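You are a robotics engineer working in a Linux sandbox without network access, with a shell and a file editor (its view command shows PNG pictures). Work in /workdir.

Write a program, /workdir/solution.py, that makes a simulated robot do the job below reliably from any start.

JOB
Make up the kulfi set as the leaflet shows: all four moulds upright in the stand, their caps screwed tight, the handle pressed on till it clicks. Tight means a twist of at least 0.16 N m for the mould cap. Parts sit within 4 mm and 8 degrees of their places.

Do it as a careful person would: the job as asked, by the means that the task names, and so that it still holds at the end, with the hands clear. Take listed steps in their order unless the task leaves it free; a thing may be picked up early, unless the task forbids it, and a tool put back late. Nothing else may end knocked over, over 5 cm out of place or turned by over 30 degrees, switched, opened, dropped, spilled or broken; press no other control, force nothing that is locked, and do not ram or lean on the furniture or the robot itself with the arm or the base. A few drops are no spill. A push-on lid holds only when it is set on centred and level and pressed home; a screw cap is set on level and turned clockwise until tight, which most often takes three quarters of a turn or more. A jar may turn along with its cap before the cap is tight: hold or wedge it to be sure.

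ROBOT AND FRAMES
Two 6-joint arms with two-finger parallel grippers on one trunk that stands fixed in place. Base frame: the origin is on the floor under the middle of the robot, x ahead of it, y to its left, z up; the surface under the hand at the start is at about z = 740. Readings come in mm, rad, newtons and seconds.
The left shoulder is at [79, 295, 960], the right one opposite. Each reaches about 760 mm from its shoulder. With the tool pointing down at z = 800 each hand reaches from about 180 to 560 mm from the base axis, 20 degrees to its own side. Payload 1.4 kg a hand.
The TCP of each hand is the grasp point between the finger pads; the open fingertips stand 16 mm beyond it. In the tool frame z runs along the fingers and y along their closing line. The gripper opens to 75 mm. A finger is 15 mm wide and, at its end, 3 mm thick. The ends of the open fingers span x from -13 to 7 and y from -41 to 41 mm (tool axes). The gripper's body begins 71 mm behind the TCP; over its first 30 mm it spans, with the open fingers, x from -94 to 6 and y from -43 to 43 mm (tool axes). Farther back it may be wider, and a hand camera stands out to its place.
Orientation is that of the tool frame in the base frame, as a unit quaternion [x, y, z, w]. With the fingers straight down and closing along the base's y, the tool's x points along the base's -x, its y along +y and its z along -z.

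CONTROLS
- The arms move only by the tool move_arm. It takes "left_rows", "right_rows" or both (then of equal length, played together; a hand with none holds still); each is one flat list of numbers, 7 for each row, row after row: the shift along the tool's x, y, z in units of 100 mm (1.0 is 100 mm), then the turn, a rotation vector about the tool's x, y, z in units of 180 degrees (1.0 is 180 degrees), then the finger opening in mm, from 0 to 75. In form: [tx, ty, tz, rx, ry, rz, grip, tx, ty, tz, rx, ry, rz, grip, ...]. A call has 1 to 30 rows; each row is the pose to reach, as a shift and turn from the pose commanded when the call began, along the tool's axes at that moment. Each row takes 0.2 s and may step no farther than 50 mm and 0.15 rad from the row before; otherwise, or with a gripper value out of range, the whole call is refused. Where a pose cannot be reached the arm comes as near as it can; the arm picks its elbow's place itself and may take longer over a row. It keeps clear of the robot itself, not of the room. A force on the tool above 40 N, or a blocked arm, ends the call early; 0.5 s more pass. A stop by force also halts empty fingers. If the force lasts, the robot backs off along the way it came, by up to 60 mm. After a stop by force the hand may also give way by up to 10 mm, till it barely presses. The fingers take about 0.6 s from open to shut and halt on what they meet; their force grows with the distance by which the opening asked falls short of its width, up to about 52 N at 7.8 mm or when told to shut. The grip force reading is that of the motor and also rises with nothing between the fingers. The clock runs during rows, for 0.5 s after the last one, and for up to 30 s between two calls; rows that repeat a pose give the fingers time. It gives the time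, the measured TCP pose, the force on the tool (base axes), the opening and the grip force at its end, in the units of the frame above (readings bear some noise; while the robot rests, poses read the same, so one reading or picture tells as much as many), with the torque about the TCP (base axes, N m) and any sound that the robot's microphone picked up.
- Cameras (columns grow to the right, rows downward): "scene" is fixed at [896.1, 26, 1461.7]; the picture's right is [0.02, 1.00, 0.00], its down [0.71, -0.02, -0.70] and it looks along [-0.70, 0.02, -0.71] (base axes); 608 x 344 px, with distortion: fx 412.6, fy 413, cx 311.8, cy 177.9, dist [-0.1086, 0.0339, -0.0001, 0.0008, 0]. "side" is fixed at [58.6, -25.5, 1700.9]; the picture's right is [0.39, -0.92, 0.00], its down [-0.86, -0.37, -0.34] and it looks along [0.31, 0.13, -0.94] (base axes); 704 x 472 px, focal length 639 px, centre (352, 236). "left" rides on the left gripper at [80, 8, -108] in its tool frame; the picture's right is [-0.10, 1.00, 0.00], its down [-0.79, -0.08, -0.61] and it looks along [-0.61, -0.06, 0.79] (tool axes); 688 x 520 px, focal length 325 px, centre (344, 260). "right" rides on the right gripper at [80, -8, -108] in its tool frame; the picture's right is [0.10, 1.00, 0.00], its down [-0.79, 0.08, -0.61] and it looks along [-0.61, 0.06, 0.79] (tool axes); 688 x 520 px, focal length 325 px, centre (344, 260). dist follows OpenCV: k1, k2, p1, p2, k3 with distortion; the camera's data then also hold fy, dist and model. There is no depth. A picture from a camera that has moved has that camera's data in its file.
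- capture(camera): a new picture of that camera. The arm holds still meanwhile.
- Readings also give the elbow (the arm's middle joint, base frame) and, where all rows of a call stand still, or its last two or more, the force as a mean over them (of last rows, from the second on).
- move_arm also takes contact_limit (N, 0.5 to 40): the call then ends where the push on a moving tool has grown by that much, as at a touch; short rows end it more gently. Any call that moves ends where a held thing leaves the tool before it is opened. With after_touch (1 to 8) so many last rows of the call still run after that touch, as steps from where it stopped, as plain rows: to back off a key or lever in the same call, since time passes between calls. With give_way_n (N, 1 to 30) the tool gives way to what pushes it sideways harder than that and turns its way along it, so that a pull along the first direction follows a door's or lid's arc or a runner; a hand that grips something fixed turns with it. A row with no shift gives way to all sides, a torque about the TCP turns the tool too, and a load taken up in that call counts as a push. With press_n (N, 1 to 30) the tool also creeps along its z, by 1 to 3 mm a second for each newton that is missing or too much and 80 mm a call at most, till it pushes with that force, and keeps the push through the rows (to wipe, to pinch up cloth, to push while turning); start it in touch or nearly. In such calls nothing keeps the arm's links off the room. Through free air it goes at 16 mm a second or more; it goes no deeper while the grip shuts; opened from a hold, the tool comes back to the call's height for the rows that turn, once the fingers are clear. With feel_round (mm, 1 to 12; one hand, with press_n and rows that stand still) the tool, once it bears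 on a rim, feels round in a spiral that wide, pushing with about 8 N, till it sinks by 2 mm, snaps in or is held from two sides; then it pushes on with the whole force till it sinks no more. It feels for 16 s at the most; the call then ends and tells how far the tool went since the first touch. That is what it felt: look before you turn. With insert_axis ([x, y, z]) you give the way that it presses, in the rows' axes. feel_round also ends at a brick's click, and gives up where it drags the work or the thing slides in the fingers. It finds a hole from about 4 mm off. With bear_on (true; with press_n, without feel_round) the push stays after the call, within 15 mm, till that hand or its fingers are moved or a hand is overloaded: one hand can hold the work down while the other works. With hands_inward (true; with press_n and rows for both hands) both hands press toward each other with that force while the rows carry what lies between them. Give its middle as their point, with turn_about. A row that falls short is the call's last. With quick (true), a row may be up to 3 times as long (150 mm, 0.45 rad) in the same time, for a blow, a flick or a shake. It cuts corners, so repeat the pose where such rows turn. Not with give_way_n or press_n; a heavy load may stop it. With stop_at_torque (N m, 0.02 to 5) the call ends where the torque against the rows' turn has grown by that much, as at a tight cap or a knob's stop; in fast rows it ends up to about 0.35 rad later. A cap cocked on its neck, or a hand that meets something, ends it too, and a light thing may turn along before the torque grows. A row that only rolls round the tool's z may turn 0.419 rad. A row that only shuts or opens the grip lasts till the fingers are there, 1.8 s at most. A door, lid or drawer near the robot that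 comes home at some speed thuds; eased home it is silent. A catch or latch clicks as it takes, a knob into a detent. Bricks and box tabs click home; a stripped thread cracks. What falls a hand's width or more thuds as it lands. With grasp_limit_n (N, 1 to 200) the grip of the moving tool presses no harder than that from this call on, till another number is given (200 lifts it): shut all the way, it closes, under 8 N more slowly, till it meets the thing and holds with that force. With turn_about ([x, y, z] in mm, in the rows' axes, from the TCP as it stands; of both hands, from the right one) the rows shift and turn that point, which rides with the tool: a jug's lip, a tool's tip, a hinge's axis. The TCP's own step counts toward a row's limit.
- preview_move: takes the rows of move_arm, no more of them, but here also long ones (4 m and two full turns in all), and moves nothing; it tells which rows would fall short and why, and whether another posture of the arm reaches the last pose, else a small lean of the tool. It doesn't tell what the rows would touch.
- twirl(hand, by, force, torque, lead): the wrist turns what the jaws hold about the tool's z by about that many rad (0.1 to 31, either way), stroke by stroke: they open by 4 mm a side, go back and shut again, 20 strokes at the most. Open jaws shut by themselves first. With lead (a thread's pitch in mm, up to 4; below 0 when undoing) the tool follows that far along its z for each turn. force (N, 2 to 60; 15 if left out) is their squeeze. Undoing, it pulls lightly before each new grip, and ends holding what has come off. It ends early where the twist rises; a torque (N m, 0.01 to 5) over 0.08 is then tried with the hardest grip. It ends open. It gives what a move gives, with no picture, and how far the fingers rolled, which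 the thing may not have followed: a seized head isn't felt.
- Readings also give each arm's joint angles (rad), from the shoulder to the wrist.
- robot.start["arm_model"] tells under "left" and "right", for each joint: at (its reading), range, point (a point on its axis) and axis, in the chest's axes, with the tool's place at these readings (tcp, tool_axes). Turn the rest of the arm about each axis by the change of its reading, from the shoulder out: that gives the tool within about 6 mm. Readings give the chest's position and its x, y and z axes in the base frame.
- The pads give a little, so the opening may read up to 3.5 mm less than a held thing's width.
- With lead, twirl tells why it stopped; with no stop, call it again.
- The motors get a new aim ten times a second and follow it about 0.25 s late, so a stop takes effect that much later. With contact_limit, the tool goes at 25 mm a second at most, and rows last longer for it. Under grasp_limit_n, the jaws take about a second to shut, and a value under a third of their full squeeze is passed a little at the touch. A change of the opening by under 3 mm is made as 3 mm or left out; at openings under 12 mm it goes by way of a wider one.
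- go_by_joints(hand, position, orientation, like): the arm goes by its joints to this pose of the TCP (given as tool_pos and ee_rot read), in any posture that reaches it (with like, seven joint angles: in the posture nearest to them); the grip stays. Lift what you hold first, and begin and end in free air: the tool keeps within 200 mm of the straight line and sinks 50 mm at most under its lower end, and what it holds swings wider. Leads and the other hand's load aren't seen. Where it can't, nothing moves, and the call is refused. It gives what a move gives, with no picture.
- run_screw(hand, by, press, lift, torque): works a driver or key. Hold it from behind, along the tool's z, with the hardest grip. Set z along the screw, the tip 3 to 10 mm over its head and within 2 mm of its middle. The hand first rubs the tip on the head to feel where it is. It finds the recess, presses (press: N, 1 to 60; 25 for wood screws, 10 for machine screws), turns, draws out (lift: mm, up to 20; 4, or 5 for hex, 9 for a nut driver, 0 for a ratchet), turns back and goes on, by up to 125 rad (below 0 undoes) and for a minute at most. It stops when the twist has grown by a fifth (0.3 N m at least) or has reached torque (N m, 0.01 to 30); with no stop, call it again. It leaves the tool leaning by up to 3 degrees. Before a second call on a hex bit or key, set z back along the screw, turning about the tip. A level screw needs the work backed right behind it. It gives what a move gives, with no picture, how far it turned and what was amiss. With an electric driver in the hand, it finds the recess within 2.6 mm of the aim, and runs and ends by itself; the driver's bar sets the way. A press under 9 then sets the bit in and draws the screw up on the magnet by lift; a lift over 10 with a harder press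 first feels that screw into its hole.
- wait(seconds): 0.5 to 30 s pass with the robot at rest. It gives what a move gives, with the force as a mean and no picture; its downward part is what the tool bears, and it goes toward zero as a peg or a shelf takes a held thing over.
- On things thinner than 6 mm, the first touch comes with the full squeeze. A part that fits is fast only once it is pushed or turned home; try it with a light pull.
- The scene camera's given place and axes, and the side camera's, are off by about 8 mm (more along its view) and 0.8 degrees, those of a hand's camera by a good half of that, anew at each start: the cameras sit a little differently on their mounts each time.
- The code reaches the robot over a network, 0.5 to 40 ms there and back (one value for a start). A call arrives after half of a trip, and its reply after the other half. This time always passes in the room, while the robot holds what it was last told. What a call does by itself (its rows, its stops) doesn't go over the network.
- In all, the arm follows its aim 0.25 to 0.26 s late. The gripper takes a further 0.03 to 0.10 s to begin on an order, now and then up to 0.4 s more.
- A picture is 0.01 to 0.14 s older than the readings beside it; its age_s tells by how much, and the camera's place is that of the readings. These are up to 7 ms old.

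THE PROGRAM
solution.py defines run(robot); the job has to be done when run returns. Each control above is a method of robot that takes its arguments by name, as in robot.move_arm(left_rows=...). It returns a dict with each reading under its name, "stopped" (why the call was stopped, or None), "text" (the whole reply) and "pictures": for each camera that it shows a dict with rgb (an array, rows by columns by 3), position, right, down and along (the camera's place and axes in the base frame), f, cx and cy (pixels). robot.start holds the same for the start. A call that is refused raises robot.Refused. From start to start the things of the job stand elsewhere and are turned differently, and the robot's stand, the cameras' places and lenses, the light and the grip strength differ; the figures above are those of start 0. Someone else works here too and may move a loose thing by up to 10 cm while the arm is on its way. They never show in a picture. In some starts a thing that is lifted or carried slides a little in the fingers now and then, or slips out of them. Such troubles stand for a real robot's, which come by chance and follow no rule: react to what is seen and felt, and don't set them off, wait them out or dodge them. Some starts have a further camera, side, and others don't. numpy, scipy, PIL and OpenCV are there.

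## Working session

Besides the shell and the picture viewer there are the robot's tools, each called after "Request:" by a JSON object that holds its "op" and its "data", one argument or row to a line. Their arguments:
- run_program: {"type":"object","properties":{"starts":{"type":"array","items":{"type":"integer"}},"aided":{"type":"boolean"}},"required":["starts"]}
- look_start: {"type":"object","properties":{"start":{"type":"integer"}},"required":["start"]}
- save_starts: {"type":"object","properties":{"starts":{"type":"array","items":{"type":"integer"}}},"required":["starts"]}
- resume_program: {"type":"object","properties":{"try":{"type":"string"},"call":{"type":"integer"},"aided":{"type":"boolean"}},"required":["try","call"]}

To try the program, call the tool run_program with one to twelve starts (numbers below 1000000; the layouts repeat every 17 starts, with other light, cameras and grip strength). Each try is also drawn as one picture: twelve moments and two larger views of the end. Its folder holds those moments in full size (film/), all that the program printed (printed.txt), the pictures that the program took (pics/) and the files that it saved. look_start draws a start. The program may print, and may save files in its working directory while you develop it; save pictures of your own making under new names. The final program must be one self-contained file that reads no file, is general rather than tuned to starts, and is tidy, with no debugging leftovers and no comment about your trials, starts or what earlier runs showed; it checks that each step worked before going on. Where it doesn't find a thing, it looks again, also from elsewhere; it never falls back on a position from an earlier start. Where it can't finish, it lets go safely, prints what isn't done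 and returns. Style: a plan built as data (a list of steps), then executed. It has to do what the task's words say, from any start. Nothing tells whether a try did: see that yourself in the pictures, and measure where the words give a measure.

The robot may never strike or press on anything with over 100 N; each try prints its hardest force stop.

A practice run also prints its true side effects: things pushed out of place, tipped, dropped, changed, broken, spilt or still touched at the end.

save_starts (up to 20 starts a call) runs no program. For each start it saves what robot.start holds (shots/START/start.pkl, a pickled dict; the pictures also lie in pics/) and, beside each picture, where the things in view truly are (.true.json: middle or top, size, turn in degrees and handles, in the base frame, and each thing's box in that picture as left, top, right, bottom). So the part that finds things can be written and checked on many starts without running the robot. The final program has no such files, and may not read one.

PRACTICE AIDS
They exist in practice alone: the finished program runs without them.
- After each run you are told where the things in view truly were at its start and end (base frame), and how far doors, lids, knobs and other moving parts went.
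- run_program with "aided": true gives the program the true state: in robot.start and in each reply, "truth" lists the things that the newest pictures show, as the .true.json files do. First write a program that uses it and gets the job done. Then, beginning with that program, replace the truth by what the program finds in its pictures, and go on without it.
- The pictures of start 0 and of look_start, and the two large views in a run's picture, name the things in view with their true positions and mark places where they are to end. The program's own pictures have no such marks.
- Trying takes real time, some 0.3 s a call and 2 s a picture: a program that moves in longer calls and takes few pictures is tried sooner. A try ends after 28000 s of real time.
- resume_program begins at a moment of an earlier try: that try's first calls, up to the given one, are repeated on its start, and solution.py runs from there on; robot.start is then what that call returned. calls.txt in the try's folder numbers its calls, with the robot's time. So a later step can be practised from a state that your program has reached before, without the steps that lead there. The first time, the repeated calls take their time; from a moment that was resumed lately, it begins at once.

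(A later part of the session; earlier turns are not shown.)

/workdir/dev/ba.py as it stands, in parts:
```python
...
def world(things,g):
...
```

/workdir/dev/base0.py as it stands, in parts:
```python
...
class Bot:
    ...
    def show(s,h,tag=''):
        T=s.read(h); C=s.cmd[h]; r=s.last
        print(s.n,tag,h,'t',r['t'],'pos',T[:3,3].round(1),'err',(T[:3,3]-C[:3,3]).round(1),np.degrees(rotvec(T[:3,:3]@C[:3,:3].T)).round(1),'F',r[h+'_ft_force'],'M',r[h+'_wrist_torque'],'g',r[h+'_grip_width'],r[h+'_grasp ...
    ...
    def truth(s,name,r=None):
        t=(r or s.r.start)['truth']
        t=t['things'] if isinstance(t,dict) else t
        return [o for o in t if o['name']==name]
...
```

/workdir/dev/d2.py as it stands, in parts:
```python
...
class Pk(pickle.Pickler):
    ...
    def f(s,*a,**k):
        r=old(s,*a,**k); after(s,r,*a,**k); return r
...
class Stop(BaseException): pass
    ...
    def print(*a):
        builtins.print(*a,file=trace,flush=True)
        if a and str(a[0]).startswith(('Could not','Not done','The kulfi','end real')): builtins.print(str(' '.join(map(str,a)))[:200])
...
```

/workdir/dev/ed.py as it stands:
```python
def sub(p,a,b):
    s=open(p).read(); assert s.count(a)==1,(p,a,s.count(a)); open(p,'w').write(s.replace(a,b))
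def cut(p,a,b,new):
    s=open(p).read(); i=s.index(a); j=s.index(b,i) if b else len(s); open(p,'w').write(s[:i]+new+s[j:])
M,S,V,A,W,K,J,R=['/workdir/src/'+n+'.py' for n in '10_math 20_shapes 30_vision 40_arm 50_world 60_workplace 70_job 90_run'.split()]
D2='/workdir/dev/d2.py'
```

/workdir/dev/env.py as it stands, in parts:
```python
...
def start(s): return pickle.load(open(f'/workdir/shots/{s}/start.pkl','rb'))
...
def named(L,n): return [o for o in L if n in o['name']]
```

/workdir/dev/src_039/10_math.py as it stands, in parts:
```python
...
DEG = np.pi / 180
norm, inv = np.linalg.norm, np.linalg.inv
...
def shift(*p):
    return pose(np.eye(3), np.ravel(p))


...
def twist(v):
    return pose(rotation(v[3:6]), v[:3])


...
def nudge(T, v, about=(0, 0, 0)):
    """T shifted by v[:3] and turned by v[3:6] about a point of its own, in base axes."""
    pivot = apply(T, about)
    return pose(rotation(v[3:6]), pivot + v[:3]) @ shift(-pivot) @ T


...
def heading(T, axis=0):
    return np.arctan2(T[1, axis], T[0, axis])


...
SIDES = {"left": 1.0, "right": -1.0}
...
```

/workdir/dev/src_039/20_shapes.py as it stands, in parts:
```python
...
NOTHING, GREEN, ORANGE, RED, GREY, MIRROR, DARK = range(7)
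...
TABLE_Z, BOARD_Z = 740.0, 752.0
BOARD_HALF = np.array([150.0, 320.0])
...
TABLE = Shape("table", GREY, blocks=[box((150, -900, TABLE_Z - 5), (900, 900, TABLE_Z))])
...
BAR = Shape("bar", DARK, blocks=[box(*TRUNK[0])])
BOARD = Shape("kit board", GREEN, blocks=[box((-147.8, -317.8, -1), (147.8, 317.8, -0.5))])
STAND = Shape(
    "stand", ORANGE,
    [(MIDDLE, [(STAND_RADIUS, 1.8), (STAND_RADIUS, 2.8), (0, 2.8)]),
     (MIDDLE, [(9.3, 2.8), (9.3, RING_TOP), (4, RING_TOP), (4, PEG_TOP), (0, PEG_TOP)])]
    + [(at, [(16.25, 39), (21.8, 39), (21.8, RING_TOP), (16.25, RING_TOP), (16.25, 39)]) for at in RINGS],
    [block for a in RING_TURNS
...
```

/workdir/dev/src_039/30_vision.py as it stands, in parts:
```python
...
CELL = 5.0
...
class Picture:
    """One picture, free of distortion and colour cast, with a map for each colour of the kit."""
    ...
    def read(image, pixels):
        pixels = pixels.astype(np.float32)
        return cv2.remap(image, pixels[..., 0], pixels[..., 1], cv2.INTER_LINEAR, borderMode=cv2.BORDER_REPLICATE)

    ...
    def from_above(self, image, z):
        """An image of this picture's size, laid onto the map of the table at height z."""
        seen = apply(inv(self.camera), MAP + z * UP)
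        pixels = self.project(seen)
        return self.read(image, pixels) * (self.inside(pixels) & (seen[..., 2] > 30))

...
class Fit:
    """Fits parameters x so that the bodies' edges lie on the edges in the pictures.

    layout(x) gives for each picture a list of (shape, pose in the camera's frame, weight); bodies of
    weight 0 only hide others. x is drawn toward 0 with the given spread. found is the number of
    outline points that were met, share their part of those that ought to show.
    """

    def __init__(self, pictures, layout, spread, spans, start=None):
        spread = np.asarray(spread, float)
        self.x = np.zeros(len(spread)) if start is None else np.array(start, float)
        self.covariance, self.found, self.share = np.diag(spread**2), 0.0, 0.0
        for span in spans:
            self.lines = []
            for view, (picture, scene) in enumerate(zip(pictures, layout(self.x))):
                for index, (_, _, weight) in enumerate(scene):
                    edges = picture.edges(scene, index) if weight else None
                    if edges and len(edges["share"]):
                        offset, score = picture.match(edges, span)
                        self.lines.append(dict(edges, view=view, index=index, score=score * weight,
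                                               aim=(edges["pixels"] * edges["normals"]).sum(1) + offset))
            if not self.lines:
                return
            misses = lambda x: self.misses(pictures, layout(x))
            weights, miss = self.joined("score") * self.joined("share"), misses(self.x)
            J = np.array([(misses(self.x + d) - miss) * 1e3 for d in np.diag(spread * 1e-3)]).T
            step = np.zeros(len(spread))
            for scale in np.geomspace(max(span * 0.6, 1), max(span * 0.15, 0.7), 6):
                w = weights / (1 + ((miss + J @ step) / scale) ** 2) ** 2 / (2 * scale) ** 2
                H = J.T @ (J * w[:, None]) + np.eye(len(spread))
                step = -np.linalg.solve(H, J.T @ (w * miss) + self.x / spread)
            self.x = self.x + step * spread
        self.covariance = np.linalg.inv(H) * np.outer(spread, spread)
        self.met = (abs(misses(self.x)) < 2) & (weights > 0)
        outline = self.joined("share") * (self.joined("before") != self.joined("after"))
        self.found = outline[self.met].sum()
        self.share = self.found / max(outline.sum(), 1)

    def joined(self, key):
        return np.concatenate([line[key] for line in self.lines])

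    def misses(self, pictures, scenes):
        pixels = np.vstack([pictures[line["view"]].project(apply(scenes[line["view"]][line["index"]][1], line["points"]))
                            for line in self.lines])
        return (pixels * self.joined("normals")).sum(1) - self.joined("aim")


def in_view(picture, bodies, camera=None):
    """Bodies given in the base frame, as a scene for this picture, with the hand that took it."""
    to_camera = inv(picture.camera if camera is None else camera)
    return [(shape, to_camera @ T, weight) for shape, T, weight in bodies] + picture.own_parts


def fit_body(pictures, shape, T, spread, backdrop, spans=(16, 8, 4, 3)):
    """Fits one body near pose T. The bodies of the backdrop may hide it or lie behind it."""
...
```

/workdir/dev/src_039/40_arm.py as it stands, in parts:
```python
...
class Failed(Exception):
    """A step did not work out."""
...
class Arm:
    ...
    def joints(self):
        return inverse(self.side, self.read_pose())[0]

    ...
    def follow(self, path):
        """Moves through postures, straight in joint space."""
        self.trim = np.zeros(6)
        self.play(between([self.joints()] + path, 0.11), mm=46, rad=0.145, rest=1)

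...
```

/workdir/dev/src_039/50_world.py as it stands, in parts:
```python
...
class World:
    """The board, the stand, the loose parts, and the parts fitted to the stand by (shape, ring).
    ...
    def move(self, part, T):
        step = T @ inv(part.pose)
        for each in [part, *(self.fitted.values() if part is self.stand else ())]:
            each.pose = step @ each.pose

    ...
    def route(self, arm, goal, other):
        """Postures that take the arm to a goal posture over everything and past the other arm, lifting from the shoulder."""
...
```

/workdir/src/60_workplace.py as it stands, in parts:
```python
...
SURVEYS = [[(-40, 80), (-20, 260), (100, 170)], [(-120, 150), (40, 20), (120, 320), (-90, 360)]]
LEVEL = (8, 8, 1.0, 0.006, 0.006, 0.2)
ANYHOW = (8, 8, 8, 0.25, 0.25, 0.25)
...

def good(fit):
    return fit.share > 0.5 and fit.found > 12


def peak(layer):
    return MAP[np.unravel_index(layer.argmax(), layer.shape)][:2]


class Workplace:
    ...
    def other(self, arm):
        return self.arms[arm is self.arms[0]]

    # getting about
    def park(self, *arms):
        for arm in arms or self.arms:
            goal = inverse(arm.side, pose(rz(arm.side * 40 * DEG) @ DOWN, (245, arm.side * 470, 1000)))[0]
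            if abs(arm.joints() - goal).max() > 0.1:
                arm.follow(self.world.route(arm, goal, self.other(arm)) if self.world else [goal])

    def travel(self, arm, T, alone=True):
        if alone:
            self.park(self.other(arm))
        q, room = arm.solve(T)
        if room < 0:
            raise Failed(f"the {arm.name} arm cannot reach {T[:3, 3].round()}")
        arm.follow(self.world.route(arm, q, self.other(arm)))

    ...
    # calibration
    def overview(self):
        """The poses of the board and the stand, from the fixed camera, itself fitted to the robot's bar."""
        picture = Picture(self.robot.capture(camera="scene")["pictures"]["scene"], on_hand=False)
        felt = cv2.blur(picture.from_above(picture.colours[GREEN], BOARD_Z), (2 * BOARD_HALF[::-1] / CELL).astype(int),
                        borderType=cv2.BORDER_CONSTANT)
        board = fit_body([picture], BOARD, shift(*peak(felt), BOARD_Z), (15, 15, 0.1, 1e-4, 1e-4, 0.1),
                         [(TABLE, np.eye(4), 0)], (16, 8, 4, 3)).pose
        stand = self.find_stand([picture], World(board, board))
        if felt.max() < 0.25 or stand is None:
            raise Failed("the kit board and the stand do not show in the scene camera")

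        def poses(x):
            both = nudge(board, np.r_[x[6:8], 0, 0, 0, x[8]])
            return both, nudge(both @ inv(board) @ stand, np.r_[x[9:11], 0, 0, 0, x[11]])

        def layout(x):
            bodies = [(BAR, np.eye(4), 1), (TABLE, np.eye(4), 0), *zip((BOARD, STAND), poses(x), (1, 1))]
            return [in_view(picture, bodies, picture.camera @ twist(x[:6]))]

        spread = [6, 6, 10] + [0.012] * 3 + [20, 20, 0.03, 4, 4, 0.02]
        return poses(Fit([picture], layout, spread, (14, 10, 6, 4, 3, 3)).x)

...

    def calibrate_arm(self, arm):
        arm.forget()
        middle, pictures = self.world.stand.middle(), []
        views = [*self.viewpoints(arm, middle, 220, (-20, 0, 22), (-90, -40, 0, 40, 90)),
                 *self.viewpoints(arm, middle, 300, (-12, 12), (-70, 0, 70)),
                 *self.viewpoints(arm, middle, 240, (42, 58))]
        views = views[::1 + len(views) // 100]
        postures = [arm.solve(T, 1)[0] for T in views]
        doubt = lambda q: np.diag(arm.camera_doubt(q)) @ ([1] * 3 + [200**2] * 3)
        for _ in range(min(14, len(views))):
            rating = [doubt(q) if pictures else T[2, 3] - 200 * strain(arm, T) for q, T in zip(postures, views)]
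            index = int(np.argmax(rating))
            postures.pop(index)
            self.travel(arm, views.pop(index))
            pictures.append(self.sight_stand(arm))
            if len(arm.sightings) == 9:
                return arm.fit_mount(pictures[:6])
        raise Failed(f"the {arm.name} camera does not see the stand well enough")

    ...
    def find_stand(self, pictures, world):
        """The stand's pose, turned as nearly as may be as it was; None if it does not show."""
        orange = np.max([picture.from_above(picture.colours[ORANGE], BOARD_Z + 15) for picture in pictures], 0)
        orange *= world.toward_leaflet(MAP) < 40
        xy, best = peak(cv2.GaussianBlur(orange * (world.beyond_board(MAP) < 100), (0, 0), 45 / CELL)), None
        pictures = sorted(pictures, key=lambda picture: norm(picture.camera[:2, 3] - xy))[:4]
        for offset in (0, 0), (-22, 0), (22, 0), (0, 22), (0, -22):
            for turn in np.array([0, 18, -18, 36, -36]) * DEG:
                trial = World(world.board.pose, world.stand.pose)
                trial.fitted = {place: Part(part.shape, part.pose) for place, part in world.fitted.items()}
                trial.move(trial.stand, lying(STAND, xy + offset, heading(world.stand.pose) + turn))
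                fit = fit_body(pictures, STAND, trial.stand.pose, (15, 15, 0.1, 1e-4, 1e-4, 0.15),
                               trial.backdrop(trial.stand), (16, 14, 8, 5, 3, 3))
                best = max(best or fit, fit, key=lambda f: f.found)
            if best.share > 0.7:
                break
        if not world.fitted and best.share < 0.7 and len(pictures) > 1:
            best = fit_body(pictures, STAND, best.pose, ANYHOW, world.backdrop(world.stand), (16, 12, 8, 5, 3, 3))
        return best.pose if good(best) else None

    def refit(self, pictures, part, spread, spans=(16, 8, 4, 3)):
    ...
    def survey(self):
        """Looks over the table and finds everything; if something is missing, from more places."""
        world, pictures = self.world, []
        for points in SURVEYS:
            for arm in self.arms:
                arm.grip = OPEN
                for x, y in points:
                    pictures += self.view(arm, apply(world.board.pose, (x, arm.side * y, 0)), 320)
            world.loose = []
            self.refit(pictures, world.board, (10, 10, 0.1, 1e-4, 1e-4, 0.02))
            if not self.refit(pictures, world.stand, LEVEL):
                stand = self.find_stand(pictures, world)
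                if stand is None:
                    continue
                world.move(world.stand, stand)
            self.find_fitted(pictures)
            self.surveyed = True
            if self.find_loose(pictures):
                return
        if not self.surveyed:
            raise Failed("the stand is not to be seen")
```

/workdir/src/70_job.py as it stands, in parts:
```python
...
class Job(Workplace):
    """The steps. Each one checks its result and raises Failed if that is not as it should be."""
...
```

```bash
cd /workdir && python3 - <<'E'
exec(open('dev/ed.py').read())
sub(K,'''LEVEL = (8, 8, 1.0''','''# Postures of an arm out of the way: swung outward, stretched, swung inward.
STOWS = np.array([(-0.74, 0.09, 1.65, 1.4, 1.57, 0), (-0.44, 0.59, 1.0, 1.4, 1.57, 0), (0.44, 0.39, 1.26, 1.4, 1.57, 0)])
LEVEL = (8, 8, 1.0''')
cut(K,'    def park(self, *arms):','    def travel(','''    def park(self, *arms, stow=STOWS[0]):
        for arm in arms or self.arms:
            if abs(arm.joints() - stow).max() > 0.1:
                arm.follow(self.world.route(arm, stow, self.other(arm)) if self.world else [stow])

''')
cut(K,'    def overview(self):','    def calibrate_arm(','''    def overview(self, camera, stow):
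        """How well the stand shows, and the poses of board and stand, by a fixed camera, itself fitted to the robot's bar."""
        self.park(stow=stow)
        picture = Picture(self.robot.capture(camera=camera)["pictures"][camera], on_hand=False)
        felt = cv2.blur(picture.from_above(picture.colours[GREEN], BOARD_Z), (2 * BOARD_HALF[::-1] / CELL).astype(int),
                        borderType=cv2.BORDER_CONSTANT)
        board = fit_body([picture], BOARD, shift(*peak(felt), BOARD_Z), (15, 15, 0.1, 1e-4, 1e-4, 0.1),
                         [(TABLE, np.eye(4), 0)], (16, 8, 4, 3)).pose
        stand = self.find_stand([picture], World(board, board))

        def poses(x):
            both = nudge(board, np.r_[x[6:8], 0, 0, 0, x[8]])
            return both, nudge(both @ inv(board) @ stand.pose, np.r_[x[9:11], 0, 0, 0, x[11]])

        def layout(x):
            bodies = [(BAR, np.eye(4), 1), (TABLE, np.eye(4), 0), *zip((BOARD, STAND), poses(x), (1, 1))]
            return [in_view(picture, bodies, picture.camera @ twist(x[:6]))]

        spread = [6, 6, 10] + [0.012] * 3 + [20, 20, 0.03, 4, 4, 0.02]
        share = stand.share if felt.max() > 0.25 and good(stand) else 0.0
        return Overview(share, camera, stow, *poses(Fit([picture], layout, spread, (14, 10, 6, 4, 3, 3)).x))

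    def best_overview(self):
        """Tries the fixed cameras, with the arms stowed this way and that, till one has a free view of the stand."""
        overviews = []
        for camera, stow in itertools.product(sorted(set(self.robot.start["pictures"]) - set(SIDES)), STOWS):
            overviews.append(self.overview(camera, stow))
            if overviews[-1].share > 0.7:
                break
        return max(overviews, key=lambda overview: overview.share)

    def calibrate(self):
        """Measures each arm's errors against the stand, which has to stay put meanwhile."""
        before = self.best_overview()
        if not before.share:
            raise Failed("the kit board and the stand do not show in a fixed camera")
        self.world = World(before.board, before.stand)
        for arm in self.arms:
            self.calibrate_arm(arm)
        if norm((self.overview(before.camera, before.stow).stand - before.stand)[:3, 3]) > 4:
            raise Failed("the stand has moved during the calibration")
        self.calibrated = True

''')
sub(K,'''

def good(fit):''','''
Overview = collections.namedtuple("Overview", "share camera stow board stand")


def good(fit):''')
sub(K,'''"""The stand's pose, turned as nearly as may be as it was; None if it does not show."""''','''"""The best fit of the stand, wherever it is, turned as nearly as may be as it was."""''')
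sub(K,"        return best.pose if good(best) else None\n","        return best\n")
sub(K,'''                if stand is None:
                    continue
                world.move(world.stand, stand)''','''                if not good(stand):
                    continue
                world.move(world.stand, stand.pose)''')
E
cat > dev/overv.py <<'E'
# overview() on all logged scene pictures (run globs), or on saved starts (s:CAMERA)
exec(open('/workdir/dev/off.py').read())
import glob,os
def one(s,r,cam):
    tr=truth(s%17)
    class R: start=start(s%17); capture=staticmethod(lambda **k:r); Refused=Exception
    j=Job(R); j.park=lambda **k:None
    o=j.overview(cam,None); b,st=o.board,o.stand
    return f"{o.share:.2f} board {b[:2,3]-named(tr,'kit board')[0]['centre'][:2]} {heading(b)/DEG:.1f} stand {st[:2,3]-named(tr,'kulfi stand')[0]['centre'][:2]} {heading(st)/DEG:.1f}"
if sys.argv[1].startswith('s:'):
    cam=sys.argv[1][2:]
    for s in sorted(int(x) for x in os.listdir('/workdir/shots')):
        r=start(s)
        if cam in r['pictures']: print(s,np.round(r['pictures'][cam]['position']),one(s,r,cam),flush=True)
for d in sorted(sum((glob.glob('/workdir/runs/'+g) for g in sys.argv[1:]),[])):
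    if not os.path.exists(d+'/log.pkl'): continue
    L=pickle.load(open(d+'/log.pkl','rb')); s=int(d.split('start')[1]); out=[]
    for n,k,r in [x for x in L if x[0]=='capture' and x[1]['camera']=='scene'][:2]:
        p=r['pictures']['scene']; p['rgb']=cv2.imdecode(p['rgb'],1)[...,::-1].copy()
        out.append(one(s,r,'scene'))
    print(os.path.basename(d),' | '.join(out),flush=True)
E
nproc; (python3 dev/overv.py '03[6-8]*' '040*' > /tmp/o1.txt 2>&1 &  python3 dev/overv.py s:scene > /tmp/o2.txt 2>&1 & python3 dev/overv.py s:side > /tmp/o3.txt 2>&1; wait); cat /tmp/o1.txt; sort -k1,1n /tmp/o2.txt | awk '{ if ($0 !~ /\] (0\.[89]|1\.0)/) print }'; echo; cat /tmp/o3.txt
```

```text
2
036_start35 0.89 board [0.1 1. ] 0.1 stand [-0.3  0.7] -0.1 | 0.89 board [0.1 1. ] 0.1 stand [-0.3  0.6] -0.1
036_start36 0.80 board [-3.1  0.6] 0.3 stand [-1.5  1. ] -0.1 | 0.80 board [-3.3  0.5] 0.3 stand [-1.7  0.8] -0.2
036_start37 0.93 board [-0.3  0.3] 0.1 stand [-0.2  1.3] 0.0 | 0.92 board [-0.4  0.3] 0.1 stand [-0.2  1.3] 0.0
036_start38 0.92 board [1.1 1.2] 0.1 stand [1.2 1.2] -0.1 | 0.93 board [1.1 1.2] 0.1 stand [1.2 1.2] -0.7
037_start39 0.91 board [ 0.7 -0.2] -0.0 stand [-0.1  0.2] 0.1 | 0.91 board [ 0.7 -0.2] -0.0 stand [-0.   0.2] 0.1
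037_start41 0.88 board [0.4 0.5] -0.0 stand [0.8 0.1] -0.2 | 0.89 board [0.4 0.5] -0.0 stand [0.9 0. ] -0.2
037_start42 0.88 board [0.5 0.2] -0.1 stand [1.1 0.1] -1.2 | 0.91 board [0.5 0.1] -0.1 stand [ 1.2 -0.1] -0.2
037_start43 0.88 board [0.1 0.3] -0.1 stand [ 0.5 -0.2] -0.2 | 0.89 board [0.1 0.2] -0.1 stand [ 0.5 -0.3] -0.1
037_start45 0.85 board [ 1.5 -3. ] -0.2 stand [ 1.3 -4. ] -0.2 | 0.84 board [ 1.5 -3.1] -0.2 stand [ 1.3 -4.1] -0.1
037_start46 0.78 board [-0.3  1.2] 0.1 stand [-0.1  1.4] 0.0 | 0.78 board [-0.2  1.3] 0.1 stand [-0.   1.4] 0.0
037_start47 0.88 board [ 0.7 -0.9] -0.2 stand [ 1.  -1.7] -0.3 | 0.88 board [ 0.7 -0.9] -0.2 stand [ 1.  -1.7] -0.4
037_start49 0.92 board [0.2 0.8] 0.1 stand [0.5 1.4] 0.2 | 0.93 board [0.1 0.9] 0.1 stand [0.5 1.3] 0.1
037_start50 0.91 board [-0.9 -0.4] 0.1 stand [0.5 0.5] 0.0 | 0.91 board [-1.  -0.4] 0.0 stand [0.4 0.5] 0.0
038_start41 0.89 board [0.4 0.5] -0.0 stand [0.8 0.1] -0.3 | 0.88 board [0.4 0.5] 0.0 stand [0.8 0.1] -0.2
038_start43 0.88 board [0.  0.3] -0.1 stand [ 0.5 -0.3] -0.2 | 0.89 board [0.  0.2] -0.0 stand [ 0.5 -0.3] -0.0
038_start51 0.86 board [ 0.6 -0.1] -0.1 stand [ 1.3 -0.4] -0.1 | 0.86 board [ 0.5 -0.7] -0.1 stand [ 1.2 -1. ] -0.1
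038_start52 0.89 board [0.7 1.1] -0.0 stand [1.  0.5] -0.1 | 0.89 board [0.7 1.1] -0.0 stand [1.  0.5] -0.1
038_start53 0.94 board [0.  0.2] -0.1 stand [ 0.6 -0.8] -0.1 | 0.94 board [-0.1  0.2] -0.1 stand [ 0.5 -0.8] -0.3
038_start54 0.90 board [0.7 0.6] -0.1 stand [ 0.9 -0.3] -0.1 | 0.90 board [0.6 0.7] -0.1 stand [ 0.9 -0.3] -0.0
038_start55 0.87 board [1.8 1.4] -0.0 stand [2.  1.7] 0.5 | 0.87 board [1.8 1.3] 0.0 stand [2.1 1.7] 0.4
038_start56 0.75 board [-0.3  3.8] 0.0 stand [-0.   5.7] -0.6 | 0.72 board [-0.2  3.8] 0.0 stand [-0.   5.8] -0.3
038_start57 0.84 board [0.5 1.5] -0.1 stand [1.  0.4] 0.0 | 0.84 board [0.6 1.6] -0.0 stand [1.  0.5] 0.1
038_start59 0.92 board [0.3 0.4] -0.0 stand [1.1 0.3] -0.1 | 0.92 board [0.3 0.4] -0.0 stand [1.1 0.2] -0.1
038_start61 0.64 board [-0.8 -1.9] -0.3 stand [-0.4 -2.1] 0.9 | 0.64 board [-1.1 -2.3] -0.3 stand [-0.7 -2.4] 0.9
038_start62 0.94 board [ 1.1 -0.8] -0.1 stand [ 1.1 -1.4] -0.4 | 0.94 board [ 1.1 -0.9] -0.1 stand [ 1.2 -1.6] -0.4
040_start69 0.88 board [0.4 2.4] 0.2 stand [0.8 4.1] 0.4 | 0.87 board [0.5 2.5] 0.2 stand [0.9 4.2] 0.4
040_start70 0.88 board [-1.  -0.4] 0.1 stand [-1.3  0.3] 0.0 | 0.89 board [-1.  -0.4] 0.1 stand [-1.3  0.3] -0.0
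040_start74 0.78 board [-0.4  1.9] 0.3 stand [-0.1  3.1] 0.3 | 0.79 board [-0.4  1.9] 0.3 stand [-0.   3.2] 0.3
040_start75 0.91 board [ 0.2 -0.8] -0.1 stand [ 0.4 -1.3] -0.1 | 0.92 board [ 0.2 -0.8] -0.1 stand [ 0.4 -1.4] -0.1
040_start77 0.83 board [-0.2  0.4] 0.2 stand [-0.9  0.1] -0.4 | 0.83 board [-0.2  0.4] 0.2 stand [-1.1  0.1] -0.0
040_start78 0.84 board [0.7 1.5] 0.1 stand [0.2 1.9] 0.6 | 0.84 board [0.7 1.5] 0.1 stand [0.2 1.8] 0.5
040_start79 0.93 board [-0.   0.8] 0.0 stand [-0.5  2.7] -0.1 | 0.93 board [-0.   0.8] 0.1 stand [-0.5  2.8] -0.2
040_start80 0.90 board [ 0.3 -0. ] -0.0 stand [ 0.5 -0.8] -0.3 | 0.89 board [ 0.3 -0.3] -0.0 stand [ 0.5 -1. ] -0.3
040_start81 0.00 board [-0.7 -0.7] 0.0 stand [38.7 56.9] 0.1 | 0.00 board [-0.9 -0.6] 0.1 stand [38.6 57.2] 0.0
040_start82 0.83 board [-0.2  0.3] 0.2 stand [0.5 0.7] 0.0 | 0.84 board [-0.2  0.3] 0.2 stand [0.5 0.8] 0.1
040_start83 0.83 board [-0.4  0.5] 0.0 stand [-0.2  0.4] -0.0 | 0.83 board [-0.4  0.5] 0.0 stand [-0.2  0.5] -0.0
040_start84 0.67 board [-2.  -2.9] -0.1 stand [-2.3  0.6] 0.4 | 0.69 board [-2.2 -2.7] -0.1 stand [-2.3  0.2] 0.4
4 [  23.  644. 1893.] 0.00 board [ 1.7 -1.8] 0.0 stand [37.  19.9] -18.5
1000 [ 302. -472. 1683.] 0.00 board [1.2 1.9] 0.1 stand [ 14.4 -83.1] 36.4
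1008 [ -97.  803. 2261.] 0.00 board [ 1.5 -1.4] -0.1 stand [17.6 37.1] 17.3
1012 [ 871.  475. 1457.] 0.72 board [0.4 0.2] -0.1 stand [ 0.9 -1.1] -0.1
1014 [-169.  524. 1804.] 0.00 board [0.5 1.6] 0.0 stand [ -55.6 -294.1] 0.4

0 [  59.  -26. 1701.] 0.81 board [0.1 0. ] 0.0 stand [-0.2  0.2] 0.0
1 [-116. 1587. 2233.] 0.81 board [ 2.8 -2.1] -0.1 stand [ 2.6 -1.2] 0.7
2 [  96.  801. 1186.] 0.82 board [-0.7  3.7] 0.1 stand [-0.5  2. ] 0.1
3 [ -50.  934. 1704.] 0.80 board [0.1 0.4] -0.0 stand [-0.1  0. ] 0.4
4 [ 298. -280. 1764.] 0.93 board [1.1 0.3] 0.0 stand [1.  0.6] 0.0
5 [ 187. -290. 1776.] 0.95 board [ 6.8 -0.3] -0.2 stand [ 6.8 -0.4] -0.2
6 [ 201.  -13. 1741.] 0.68 board [6.  4.1] 0.7 stand [5.9 5.1] 1.1
7 [  86. -312. 2049.] 0.00 board [0.9 0.9] 0.0 stand [0.7 1. ] -0.1
8 [ -54.  696. 1329.] 0.87 board [-1.3  1.1] -0.0 stand [-0.9  0.4] 0.1
9 [-170. 1326. 1761.] 0.85 board [ 0.4 -0.4] 0.1 stand [-0.3 -0.4] 0.2
10 [  -1.  716. 1380.] 0.91 board [-1.9  1.8] 0.0 stand [-1.5  1.2] 0.1
11 [ 212. -208. 1745.] 0.80 board [-3.6 -2.3] 0.1 stand [-3.3 -1.1] 0.0
12 [  74. -126. 2105.] 0.69 board [ 0.4 -0. ] -0.0 stand [-0.  -0.3] -4.4
13 [ 142.  180. 1708.] 0.00 board [-0.1  0.1] -0.0 stand [17.3 38.4] 1.7
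14 [   6.  142. 2060.] 0.63 board [-0.1 -0.9] 0.0 stand [-0.3 -0.6] -0.1
15 [  81.  760. 1157.] 0.80 board [-1.1  3.5] -0.1 stand [-0.9  2.1] -0.1
16 [  36.  701. 1278.] 0.85 board [-1.4  1.6] -0.0 stand [-1.1  0.1] -0.0
1000 [ 162.  257. 1803.] 0.91 board [0.3 0. ] 0.0 stand [0.1 0. ] 0.0
1001 [   8.  124. 1745.] 0.90 board [-0.1 -6.7] 0.0 stand [-0.3 -6. ] 0.0
1002 [-306. 1215. 1752.] 0.82 board [-1.9  0.3] 0.1 stand [-1.7  1.2] 0.3
1003 [-131.  905. 1565.] 0.82 board [-0.3  0.6] -0.1 stand [-0.3  0.2] -0.0
1004 [-235. 1725. 1970.] 0.77 board [ 2.2 -0.9] 0.1 stand [-0.8  2.3] -0.1
1005 [ 182.  740. 1364.] 0.90 board [0.7 0.3] -0.1 stand [ 0.4 -1. ] -0.3
1006 [  91.  705. 1475.] 0.95 board [-0.4  0.6] 0.0 stand [-0.6  0.3] -0.0
1007 [ 217. -438. 1621.] 0.91 board [1.8 3.2] 0.4 stand [1.6 3.7] 0.2
1008 [ 408. -154. 1824.] 1.00 board [ 0.8 -0. ] 0.1 stand [0.8 0.4] -0.1
1009 [ -89.  -98. 2013.] 0.00 board [ 0.3 -0.5] -0.1 stand [-47.9  74.4] 34.8
1010 [ 232. -253. 1727.] 0.00 board [-0.  10.6] 0.0 stand [-0.  10.6] -0.1
1011 [ 144.  858. 1111.] 0.87 board [-0.9  1.8] 0.0 stand [-0.6 -0.4] 0.0
1012 [ 122. -212. 1779.] 0.94 board [-0.1 -0.5] -0.0 stand [-0.3 -0.5] -0.1
1013 [ 147.  368. 1704.] 0.00 board [0.  0.4] 0.0 stand [-0.3 -0.1] 0.1
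1014 [ 669. -107. 2065.] 1.00 board [0.2 0.2] -0.1 stand [0.5 0.3] -0.1
1015 [ 552.   22. 1796.] 1.00 board [0.3 1. ] -0.1 stand [0.4 1. ] -40.5
1016 [ -37. 1058. 1186.] 0.74 board [-1.7  2.7] -0.1 stand [-1.3  0.8] 0.1
1017 [ 208.  205. 1750.] 0.00 board [0.7 0.2] -0.0 stand [  68.5 -294.8] 17.8
1018 [  87.   74. 1710.] 0.92 board [-0.2  0.5] 0.0 stand [-0.4  0.7] -0.0
1019 [-322. 1185. 1787.] 0.80 board [ 0.4 -0.8] -0.0 stand [-0.4 -0.8] 0.9
1020 [  20.  -27. 1688.] 0.92 board [-0.1 -0.1] 0.0 stand [-0.3  0. ] 0.1
1021 [ 743.  210. 2097.] 1.00 board [0.8 0.5] -0.1 stand [0.9 0.2] -0.0
1022 [ 123.  705. 1400.] 0.94 board [-0.6  0.7] -0.0 stand [-0.9 -0.1] -0.0
1023 [ 192.  888. 1177.] 0.86 board [-0.5  1.9] 0.0 stand [-0.6 -0.2] -0.1
1024 [ 258. -111. 1765.] 0.81 board [0.1 0.8] -0.2 stand [0.1 0.5] -0.1
1025 [ 146.  -42. 1821.] 0.96 board [0.6 0.3] -0.0 stand [0.3 0.4] -0.1
1026 [  49.  -60. 2063.] 0.00 board [ 0.9 -3.5] 0.1 stand [-4.3 34. ] -2.1
1027 [ 118. -569. 1512.] 0.64 board [-0.2  0.2] -0.0 stand [-0.2  0.6] 0.1
1028 [  13.   57. 1699.] 0.89 board [0.2 0.4] -0.0 stand [-0.1  0.5] -0.1
1029 [  71.  876. 1827.] 0.00 board [ 0.1 -0.2] -0.0 stand [ 17.4 -24.5] 18.4
1030 [ 105.   45. 1760.] 1.00 board [-0.7  0.3] 0.1 stand [-0.6  0.3] -0.1
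1031 [ 161.   37. 1828.] 0.97 board [ 0.1 -0.3] -0.0 stand [-0.1 -0.3] -0.0
1032 [ 203.   16. 1841.] 1.00 board [-0.6  0.7] 0.1 stand [-0.8  0.9] 0.2
1033 [-741. 1188. 2239.] 0.54 board [-0.6 -0.3] -0.0 stand [-0.3  3.6] -16.7
1034 [ 610.  -64. 1770.] 1.00 board [-0.   0.5] 0.1 stand [-0.2  0.7] 0.1
1035 [ -80. 1193. 1884.] 0.88 board [ 3.3 -2.8] -0.3 stand [ 3.1 -3.7] -0.2
1036 [   2. 1104. 1157.] 0.57 board [-3.7  4. ] -0.2 stand [-3.4  8.8] 0.4
1037 [ 112. 1163. 1101.] 0.66 board [-0.8  3.4] -0.1 stand [-0.5  0.2] 0.1
1038 [  29. -264. 2078.] 0.92 board [ 0.1 -0.1] 0.0 stand [-0.1 -0.3] 0.1
1039 [-287.  826. 2186.] 0.50 board [ 0.2 -0.7] 0.0 stand [-0.4  0.6] 14.2
```

```bash
cd /workdir && python3 - <<'E'
exec(open('dev/ed.py').read())
sub(K,"best = max(best or fit, fit, key=lambda f: f.found)\n            if best.share > 0.7","best = max(best or fit, fit, key=lambda f: f.found + f.inner)\n            if best.share > 0.7")
sub(V,'''    outline points that were met, share their part of those that ought to show.
''','''    outline points that were met, share their part of those that ought to show; inner counts
    those met between faces of one colour.
''')
sub(V,"self.covariance, self.found, self.share = np.diag(spread**2), 0.0, 0.0","self.covariance, self.found, self.inner, self.share = np.diag(spread**2), 0.0, 0.0, 0.0")
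sub(V,'''        self.met = (abs(misses(self.x)) < 2) & (weights > 0)
        outline = self.joined("share") * (self.joined("before") != self.joined("after"))
        self.found = outline[self.met].sum()
        self.share = self.found / max(outline.sum(), 1)
''','''        met = self.joined("share") * (abs(misses(self.x)) < 2) * (weights > 0)
        outline = self.joined("before") != self.joined("after")
        self.found, self.inner = met[outline].sum(), met[~outline].sum()
        self.share = self.found / max(self.joined("share")[outline].sum(), 1)
''')
E
grep -n "\.met" src/*.py dev/*.py | head; (python3 dev/overv.py s:scene > /tmp/o2.txt 2>&1 & python3 dev/overv.py s:side > /tmp/o3.txt 2>&1; wait); cat /tmp/o2.txt /tmp/o3.txt | awk '{v=$NF; if (v>1.2||v<-1.2) print}'
```

```text
4 [  23.  644. 1893.] 0.00 board [ 1.7 -1.8] 0.0 stand [37.  19.9] -18.5
1008 [ -97.  803. 2261.] 0.00 board [ 1.6 -1.4] -0.1 stand [15.8 39.6] -17.6
1027 [ 633.  531. 1513.] 0.81 board [ 0.9 -0.5] -0.1 stand [ 0.7 -1.4] -1.4
13 [ 142.  180. 1708.] 0.00 board [-0.   0.1] -0.0 stand [80.1 27.8] 36.9
1009 [ -89.  -98. 2013.] 0.00 board [ 0.3 -0.5] -0.1 stand [-3.  81.6] 14.5
1017 [ 208.  205. 1750.] 0.00 board [0.7 0.2] -0.0 stand [  68.5 -291.6] 1.4
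1026 [  49.  -60. 2063.] 0.00 board [ 0.9 -3.5] 0.1 stand [-4.3 34. ] -2.1
1029 [  71.  876. 1827.] 0.00 board [ 0.1 -0.2] -0.0 stand [ 13.9 -25.5] -35.7
```

```bash
cd /workdir && grep -v "settle" runs/040_start84/trace.txt | sed -n '1,400p' | awk '/== set cap 1/{f=1} f' | cut -c1-210 | head -150
```

```text
#185 == set cap 1 on  (real 558, busy 400, t None)
     #188 seen cap [ 356.9 -356.4  760.6] tilt 0.0 dir 141 | true [356.0, -355.0, 760.0] tilt 0 off [ 0.9 -1.4  0.6]
     #191 shut cap right 46.4 54.0 [ 356.3 -355.8  771.1] z [ -0.2   0.2 -90. ]
     #193 held cap [ 356.4 -356.   807.3] tilt 0.3 dir -25 | true [356.0, -355.0, 807.0] tilt 0 off [ 0.4 -1.   0.3] in tool [-0.8  0.1  9.9] [  0.4  -0.1 -57.3]
     #195 held cap [233.1  34.7 796.6] tilt 0.8 dir 177 | true [237.0, 36.0, 797.0] tilt 0 off [-3.9 -1.3 -0.4] in tool [-0.5  0.   9.6] [  0.4   0.3 -57.3]
     #201 seen cap [230.9  36.3 760.6] tilt 0.0 dir -122 | true [235.0, 37.0, 760.0] tilt 0 off [-4.1 -0.7  0.6]
     #204 seen cap [231.3  37.3 759.8] tilt 0.0 dir 2 | true [235.0, 37.0, 760.0] tilt 0 off [-3.7  0.3 -0.2]
     #207 shut cap left 46.4 54.0 [232.1  36.8 770.1] z [  0.3  -0.4 -90. ]
     #209 held cap [231.3  38.3 807.7] tilt 1.7 dir -115 | true [236.0, 39.0, 807.0] tilt 0 off [-4.7 -0.7  0.7] in tool [0.5 0.  9.1] [ -0.8  -1.4 -57.3]
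     #212 held cap [413.6  40.1 906.7] tilt 2.0 dir 148 | true [415.0, 39.0, 908.0] tilt 2 off [-1.4  1.1 -1.3] in tool [0.2 0.  9.9] [ -0.4   0.2 -57.3]
     #212 seen stand [380.    1.6 779.5] tilt 0.1 dir 46 | true [381.0, 1.0, 779.0] tilt 0 off [-1.   0.6  0.5]
     #216 hooked left [-5.9 -8.1  0. ] skew -0.4 raw sunk 7.8
     #217 held cap [418.1  40.9 851. ] tilt 0.5 dir 79 | true [422.0, 41.0, 853.0] tilt 1 off [-3.9 -0.1 -2. ] in tool [ 0.   0.1 10.2] [ -0.7   0.6 -57.3]
     #217 sunk 8.1 5 F [-1.   1.3  4.7] tilt 0.5
       presence cap 1.0
#221 == set cap 2 on  (real 681, busy 494, t None)
     #224 seen cap [ 262.3 -323.   760.8] tilt 0.0 dir 126 | true [262.0, -322.0, 760.0] tilt 0 off [ 0.3 -1.   0.8]
     #227 shut cap right 46.8 54.0 [ 261.7 -322.9  770.9] z [ -0.1  -0.  -90. ]
     #229 held cap [ 261.5 -323.2  808.9] tilt 0.1 dir 117 | true [262.0, -321.0, 808.0] tilt 0 off [-0.5 -2.2  0.9] in tool [-1.   0.  10.3] [  0.3  -0.2 -57.3]
     #232 held cap [343.5  39.7 907.4] tilt 2.1 dir -101 | true [347.0, 39.0, 908.0] tilt 1 off [-3.5  0.7 -0.6] in tool [-1.2  0.1 10.5] [  1.2   1.6 -57.3]
     #232 seen stand [379.6   4.  779.7] tilt 0.1 dir 139 | true [383.0, 3.0, 779.0] tilt 0 off [-3.4  1.   0.7]
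     #236 hooked right [ 7.7 -6.4 -0. ] skew -0.6 raw sunk 7.0
     #237 held cap [341.8  44.  852.3] tilt 1.3 dir 109 | true [344.0, 45.0, 853.0] tilt 3 off [-2.2 -1.  -0.7] in tool [-1.2  0.1 10.5] [  0.8   1.  -57.3]
     #237 sunk 6.9 5 F [0.1 1.  6.2] tilt 1.3
       presence cap 1.0
#241 == set cap 3 on  (real 734, busy 545, t None)
     #244 seen cap [ 483.9 -354.8  755.5] tilt 15.1 dir -6 | true [482.0, -354.0, 755.0] tilt 17 off [ 1.9 -0.8  0.5]
     #247 shut cap right 46.8 54.1 [ 477.8 -354.6  764.2] z [ 51.7   2.  -73.7]
     #249 held cap [ 455.  -356.2  796.2] tilt 13.9 dir -6 | true [455.0, -355.0, 795.0] tilt 17 off [-0.  -1.2  1.2] in tool [ 0.7 -0.1  8.4] [-43.2   0.  -37.6]
     #251 held cap [ 387.8 -323.5  796.7] tilt 0.6 dir -107 | true [389.0, -325.0, 796.0] tilt 3 off [-1.2  1.5  0.7] in tool [ 1.1 -0.2  8. ] [-43.4  -0.2 -37.4]
     #258 seen cap [ 383.8 -321.5  760. ] tilt 0.0 dir 136 | true [385.0, -323.0, 760.0] tilt 0 off [-1.2  1.5 -0. ]
     #260 seen cap [ 385.3 -323.7  760.9] tilt 0.0 dir 167 | true [385.0, -323.0, 760.0] tilt 0 off [ 0.3 -0.7  0.9]
     #263 shut cap right 47.6 53.9 [ 384.6 -323.4  770.7] z [ -0.1  -0.1 -90. ]
     #265 held cap [ 383.3 -323.1  808.4] tilt 0.1 dir 115 | true [384.0, -323.0, 808.0] tilt 0 off [-0.7 -0.1  0.4] in tool [-0.4  0.   9.6] [  0.4  -0.1 -57.3]
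     #268 held cap [341.  -35.4 903.2] tilt 0.7 dir -86 | true [344.0, -35.0, 903.0] tilt 0 off [-3.  -0.4  0.2] in tool [-0.4  0.   9.4] [  1.    0.5 -57.3]
     #268 seen stand [378.5   3.1 779.7] tilt 0.0 dir 120 | true [382.0, 3.0, 779.0] tilt 0 off [-3.5  0.1  0.7]
     #273 hooked right [-6.9  7.3  0. ] skew -1.1 raw sunk -1.0
     #274 held cap [344.5 -46.4 860.1] tilt 2.8 dir 127 | true [348.0, -47.0, 861.0] tilt 3 off [-3.5  0.6 -0.9] in tool [-0.4  0.   9.6] [  0.2   0.7 -57.3]
     #274 sunk -0.8 5 F [ 2.  -1.5  7. ] tilt 2.8
     #276 held cap [340.9 -36.7 902.4] tilt 0.9 dir 66 | true [344.0, -36.0, 902.0] tilt 1 off [-3.1 -0.7  0.4] in tool [-0.4  0.   9.4] [  0.6   0.4 -57.3]
     #276 seen stand [378.    3.  779.6] tilt 0.1 dir 43 | true [382.0, 3.0, 779.0] tilt 0 off [-4.   0.   0.6]
     #282 hooked right [ 6.9 -7.3 -0. ] skew -1.1 raw sunk -4.4
     #283 held cap [340.  -35.9 863.4] tilt 1.8 dir 145 | true [342.0, -35.0, 864.0] tilt 2 off [-2.  -0.9 -0.6] in tool [-0.4 -0.   9.5] [  0.5   0.4 -57.3]
     #283 sunk -4.2 5 F [-1.5 -0.5 10.5] tilt 1.8
     #285 held cap [334.9 -38.4 896.4] tilt 2.0 dir 42 | true [337.0, -37.0, 896.0] tilt 2 off [-2.1 -1.4  0.4] in tool [-0.4  0.   9.3] [  0.8   0.3 -57.3]
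     #285 seen stand [378.9   2.6 779.7] tilt 0.0 dir -41 | true [382.0, 3.0, 779.0] tilt 0 off [-3.1 -0.4  0.7]
     #291 hooked right [-6.9  7.3  0. ] skew -1.3 raw sunk -3.8
     #292 held cap [341.  -37.6 862.8] tilt 0.6 dir -156 | true [344.0, -38.0, 864.0] tilt 2 off [-3.   0.4 -1.2] in tool [-0.5  0.   9.7] [  1.1   0.5 -57.3]
     #292 sunk -3.5 5 F [ 0.3 -1.2  8.9] tilt 0.6
#293 FAILED at ['set_cap']
Could not set cap 3 on: the cap does not go over the neck.
     #296 held cap [233.8 -25.3 796.4] tilt 1.0 dir 63 | true [237.0, -24.0, 797.0] tilt 1 off [-3.2 -1.3 -0.6] in tool [-0.4  0.1  9.6] [  0.1  -0.  -57.3]
     #302 seen cap [233.4 -24.9 760.3] tilt 0.0 dir -134 | true [236.0, -22.0, 760.0] tilt 0 off [-2.6 -2.9  0.3]
#302 == find the parts  (real 983, busy 740, t None)
       presence handle 0.07721131
       presence cap 0.0
       presence cap 0.00016171286
       presence cap 0.99992925
       presence cap 1.0
       presence mould 0.9738429
       presence mould 0.09599962
     #316 fitted [('cap', 1), ('cap', 0), ('mould', 3), ('mould', 1), ('mould', 0)]
        stand [378.    3.1 780.1] tilt 0.3 dir 84 | true [382.0, 3.0, 779.0] tilt 0 off [-4.   0.1  1.1]
        cap [231.9 -23.8 760. ] tilt 0.0 dir 76 | true [236.0, -22.0, 760.0] tilt 0 off [-4.1 -1.8  0. ]
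        cap [ 218.  -177.7  760. ] tilt 0.0 dir -175 | true [220.0, -176.0, 760.0] tilt 0 off [-2.  -1.7 -0. ]
        handle [ 432.9 -206.1  762.8] tilt 87.3 dir -175 | true [434.0, -207.0, 762.0] tilt 85 off [-1.1  0.9  0.8]
        mould [154.5   9.7 801.6] tilt 4.0 dir -64 | true [345.0, 41.0, 804.0] tilt 0 off [-190.5  -31.3   -2.4]
#316 == stand mould 4 upright  (real 1029, busy 760, t None)
     #318 seen cap [232.3 -23.7 760.2] tilt 0.0 dir -105 | true [236.0, -22.0, 760.0] tilt 0 off [-3.7 -1.7  0.2]
     #321 shut cap right 47.2 54.8 [231.6 -24.5 770.4] z [ -0.1  -0.2 -90. ]
     #323 held cap [230.5 -25.2 806.7] tilt 1.3 dir 108 | true [234.0, -23.0, 807.0] tilt 0 off [-3.5 -2.2 -0.3] in tool [-0.7  0.1 10.4] [ -0.1   1.1 -57.3]
     #325 held cap [ 384.7 -294.2  798.2] tilt 0.8 dir 137 | true [384.0, -293.0, 798.0] tilt 1 off [ 0.7 -1.2  0.2] in tool [-0.8  0.  10.5] [  0.4   1.2 -57.3]
     #331 seen cap [ 386.8 -294.6  760.6] tilt 0.0 dir 139 | true [387.0, -293.0, 760.0] tilt 0 off [-0.2 -1.6  0.6]
#331 FAILED at ['seat_mould', 'bring', 'fetch']
Could not stand mould 4 upright: no mould lies so that it can be taken.
#334 == find the parts  (real 1091, busy 807, t 794.7)
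       presence handle 0.09751519
       presence cap 0.0
       presence cap 0.0
       presence cap 0.999767
       presence cap 1.0
       presence mould 0.9850339
       presence mould 0.0592096
     #348 fitted [('cap', 1), ('cap', 0), ('mould', 3), ('mould', 1), ('mould', 0)]
        stand [378.    3.1 779.9] tilt 0.4 dir 83 | true [382.0, 3.0, 779.0] tilt 0 off [-4.   0.1  0.9]
        cap [ 386.4 -293.4  759.8] tilt 0.0 dir 124 | true [387.0, -293.0, 760.0] tilt 0 off [-0.6 -0.4 -0.2]
        cap [ 217.8 -177.8  760.3] tilt 0.0 dir 119 | true [220.0, -176.0, 760.0] tilt 0 off [-2.2 -1.8  0.3]
        handle [ 432.9 -206.3  762.8] tilt 87.3 dir -175 | true [434.0, -207.0, 762.0] tilt 85 off [-1.1  0.7  0.8]
        mould [153.1  78.2 801.9] tilt 4.8 dir -69 | true [345.0, 41.0, 804.0] tilt 0 off [-191.9   37.2   -2.1]
#348 == stand mould 4 upright  (real 1126, busy 826, t None)
#348 FAILED at ['seat_mould', 'bring', 'fetch']
Could not stand mould 4 upright: no mould lies so that it can be taken.
#348 == find the parts  (real 1127, busy 826, t None)
       presence handle 0.09774972
       presence cap 0.0
       presence cap 0.0
       presence cap 0.9997096
       presence cap 1.0
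       presence mould 0.9776686
       presence mould 0.04966747
     #362 fitted [('cap', 1), ('cap', 0), ('mould', 3), ('mould', 1), ('mould', 0)]
        stand [377.9   2.9 780.1] tilt 0.4 dir 87 | true [382.0, 3.0, 779.0] tilt 0 off [-4.1 -0.1  1.1]
        cap [ 386.6 -293.4  759.9] tilt 0.0 dir 119 | true [387.0, -293.0, 760.0] tilt 0 off [-0.4 -0.4 -0.1]
        cap [ 218.4 -178.1  760.2] tilt 0.0 dir -151 | true [220.0, -176.0, 760.0] tilt 0 off [-1.6 -2.1  0.2]
        handle [ 432.6 -206.2  763.1] tilt 87.3 dir -175 | true [434.0, -207.0, 762.0] tilt 85 off [-1.4  0.8  1.1]
        mould [350.2 -46.9 800.5] tilt 0.0 dir 24 | true [346.0, -37.0, 808.0] tilt 21 off [ 4.2 -9.9 -7.5]
#362 == stand mould 4 upright  (real 1175, busy 853, t None)
     #364 seen mould [350.1 -46.6 800.1] tilt 0.0 dir -97 | true [346.0, -37.0, 808.0] tilt 21 off [ 4.1 -9.6 -7.9]
     #367 shut mould right 40.0 31.6 [346.2 -50.  838.1] z [ 39.6  70.  -40.3]
     #369 held mould [334.  -79.6 827.5] tilt 4.2 dir 169 | true [334.0, -72.0, 835.0] tilt 9 off [ 0.  -7.6 -7.5] in tool [31.5 -1.4 21.6] [-51.1   3.4 -25.8]
     #371 held mould [335.7 -36.2 859.8] tilt 1.0 dir 6 | true [338.0, -31.0, 867.0] tilt 11 off [-2.3 -5.2 -7.2] in tool [31.  -0.9 21.9] [-51.1   2.2 -25.8]
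#373 FAILED at ['seat_mould', 'f', 'relocate']
Could not stand mould 4 upright: the stand is not where it was.
     #378 held mould [286.6 -96.  794.3] tilt 66.7 dir -46 | true [294.0, -95.0, 800.0] tilt 77 off [-7.4 -1.  -5.7] in tool [24.4  0.1 29.8] [-41.9   3.6 -38.9]
     #384 seen mould [287.3 -95.2 769. ] tilt 83.0 dir -59 | true [289.0, -94.0, 769.0] tilt 83 off [-1.7 -1.2 -0. ]
#384 == find the parts  (real 1253, busy 926, t None)
       presence handle 0.19444975
       presence cap 0.0
       presence cap 0.0
       presence cap 0.9999857
       presence cap 0.99973726
       presence mould 0.9673367
       presence mould 0.003997663
     #398 fitted [('cap', 1), ('cap', 0), ('mould', 3), ('mould', 1), ('mould', 0)]
        stand [366.5 -20.1 779.9] tilt 0.0 dir 35 | true [370.0, -21.0, 779.0] tilt 0 off [-3.5  0.9  0.9]
        cap [ 387.  -292.8  759.7] tilt 0.0 dir 138 | true [387.0, -293.0, 760.0] tilt 0 off [ 0.   0.2 -0.3]
        cap [ 218.4 -177.5  760.1] tilt 0.0 dir 111 | true [220.0, -176.0, 760.0] tilt 0 off [-1.6 -1.5  0.1]
        handle [ 435.1 -205.7  762.7] tilt 87.3 dir -175 | true [435.0, -207.0, 762.0] tilt 84 off [0.1 1.3 0.7]
        mould [286.4 -94.5 768.7] tilt 83.0 dir -58 | true [289.0, -94.0, 769.0] tilt 83 off [-2.6 -0.5 -0.3]
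#398 == stand mould 4 upright  (real 1285, busy 944, t None)
     #400 seen mould [286.1 -94.  768.9] tilt 83.0 dir -59 | true [289.0, -94.0, 769.0] tilt 83 off [-2.9  0.  -0.1]
     #403 shut mould right 40.8 32.6 [ 304.2 -124.1  779.3] z [-16.1  26.5 -84.5]
     #405 held mould [ 292.6 -107.6  813. ] tilt 82.5 dir -58 | true [295.0, -106.0, 812.0] tilt 83 off [-2.4 -1.6  1. ] in tool [28.1 -0.2 21.5] [-50.8   0.1 -26.5]
     #408 held mould [332.  -63.9 859.2] tilt 0.1 dir 164 | true [335.0, -64.0, 860.0] tilt 1 off [-3.   0.1 -0.8] in tool [28.4 -0.4 21.6] [-50.5   0.4 -27. ]
     #410 seen stand [366.9 -21.7 779.8] tilt 0.1 dir -22 | true [370.0, -21.0, 779.0] tilt 0 off [-3.1 -0.7  0.8]
     #415 sunk 40.6 2 F [0.1 0.  3.2] tilt 0.6
       presence mould 0.83290875
#419 == set cap 3 on  (real 1344, busy 1000, t None)
     #422 seen cap [ 387.3 -293.6  760.7] tilt 0.0 dir 162 | true [387.0, -293.0, 760.0] tilt 0 off [ 0.3 -0.6  0.7]
     #425 shut cap right 47.2 54.1 [ 386.6 -293.5  771.3] z [  0.1  -0.3 -90. ]
     #427 held cap [ 383.7 -293.4  807.7] tilt 0.6 dir 20 | true [384.0, -293.0, 806.0] tilt 0 off [-0.3 -0.4  1.7] in tool [ 0.2 -0.  10.3] [ -0.2   0.2 -57.3]
     #429 held cap [331.2 -63.3 903.8] tilt 0.3 dir -160 | true [335.0, -64.0, 904.0] tilt 0 off [-3.8  0.7 -0.2] in tool [ 0.1  0.  10.6] [  0.1  -0.2 -57.3]
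     #429 seen stand [366.2 -20.3 780. ] tilt 0.1 dir -53 | true [370.0, -21.0, 779.0] tilt 0 off [-3.8  0.7  1. ]
     #434 hooked right [ 6.6 -7.6 -0. ] skew 6.2 raw sunk 7.2
     #435 held cap [331.4 -61.3 852.7] tilt 0.8 dir 49 | true [333.0, -60.0, 853.0] tilt 0 off [-1.6 -1.3 -0.3] in tool [ 0.1  0.  10.5] [ -0.1   0.2 -57.3]
     #435 sunk 7.0 5 F [-0.5  0.6  3. ] tilt 0.8
       presence cap 1.0
#439 == set cap 4 on  (real 1394, busy 1047, t None)
     #441 seen cap [ 216.9 -178.4  760.2] tilt 0.0 dir -107 | true [220.0, -176.0, 760.0] tilt 0 off [-3.1 -2.4  0.2]
     #444 shut cap right 47.2 53.7 [ 219.4 -176.6  770.2] z [-20.1 -11.7 -87. ]
```

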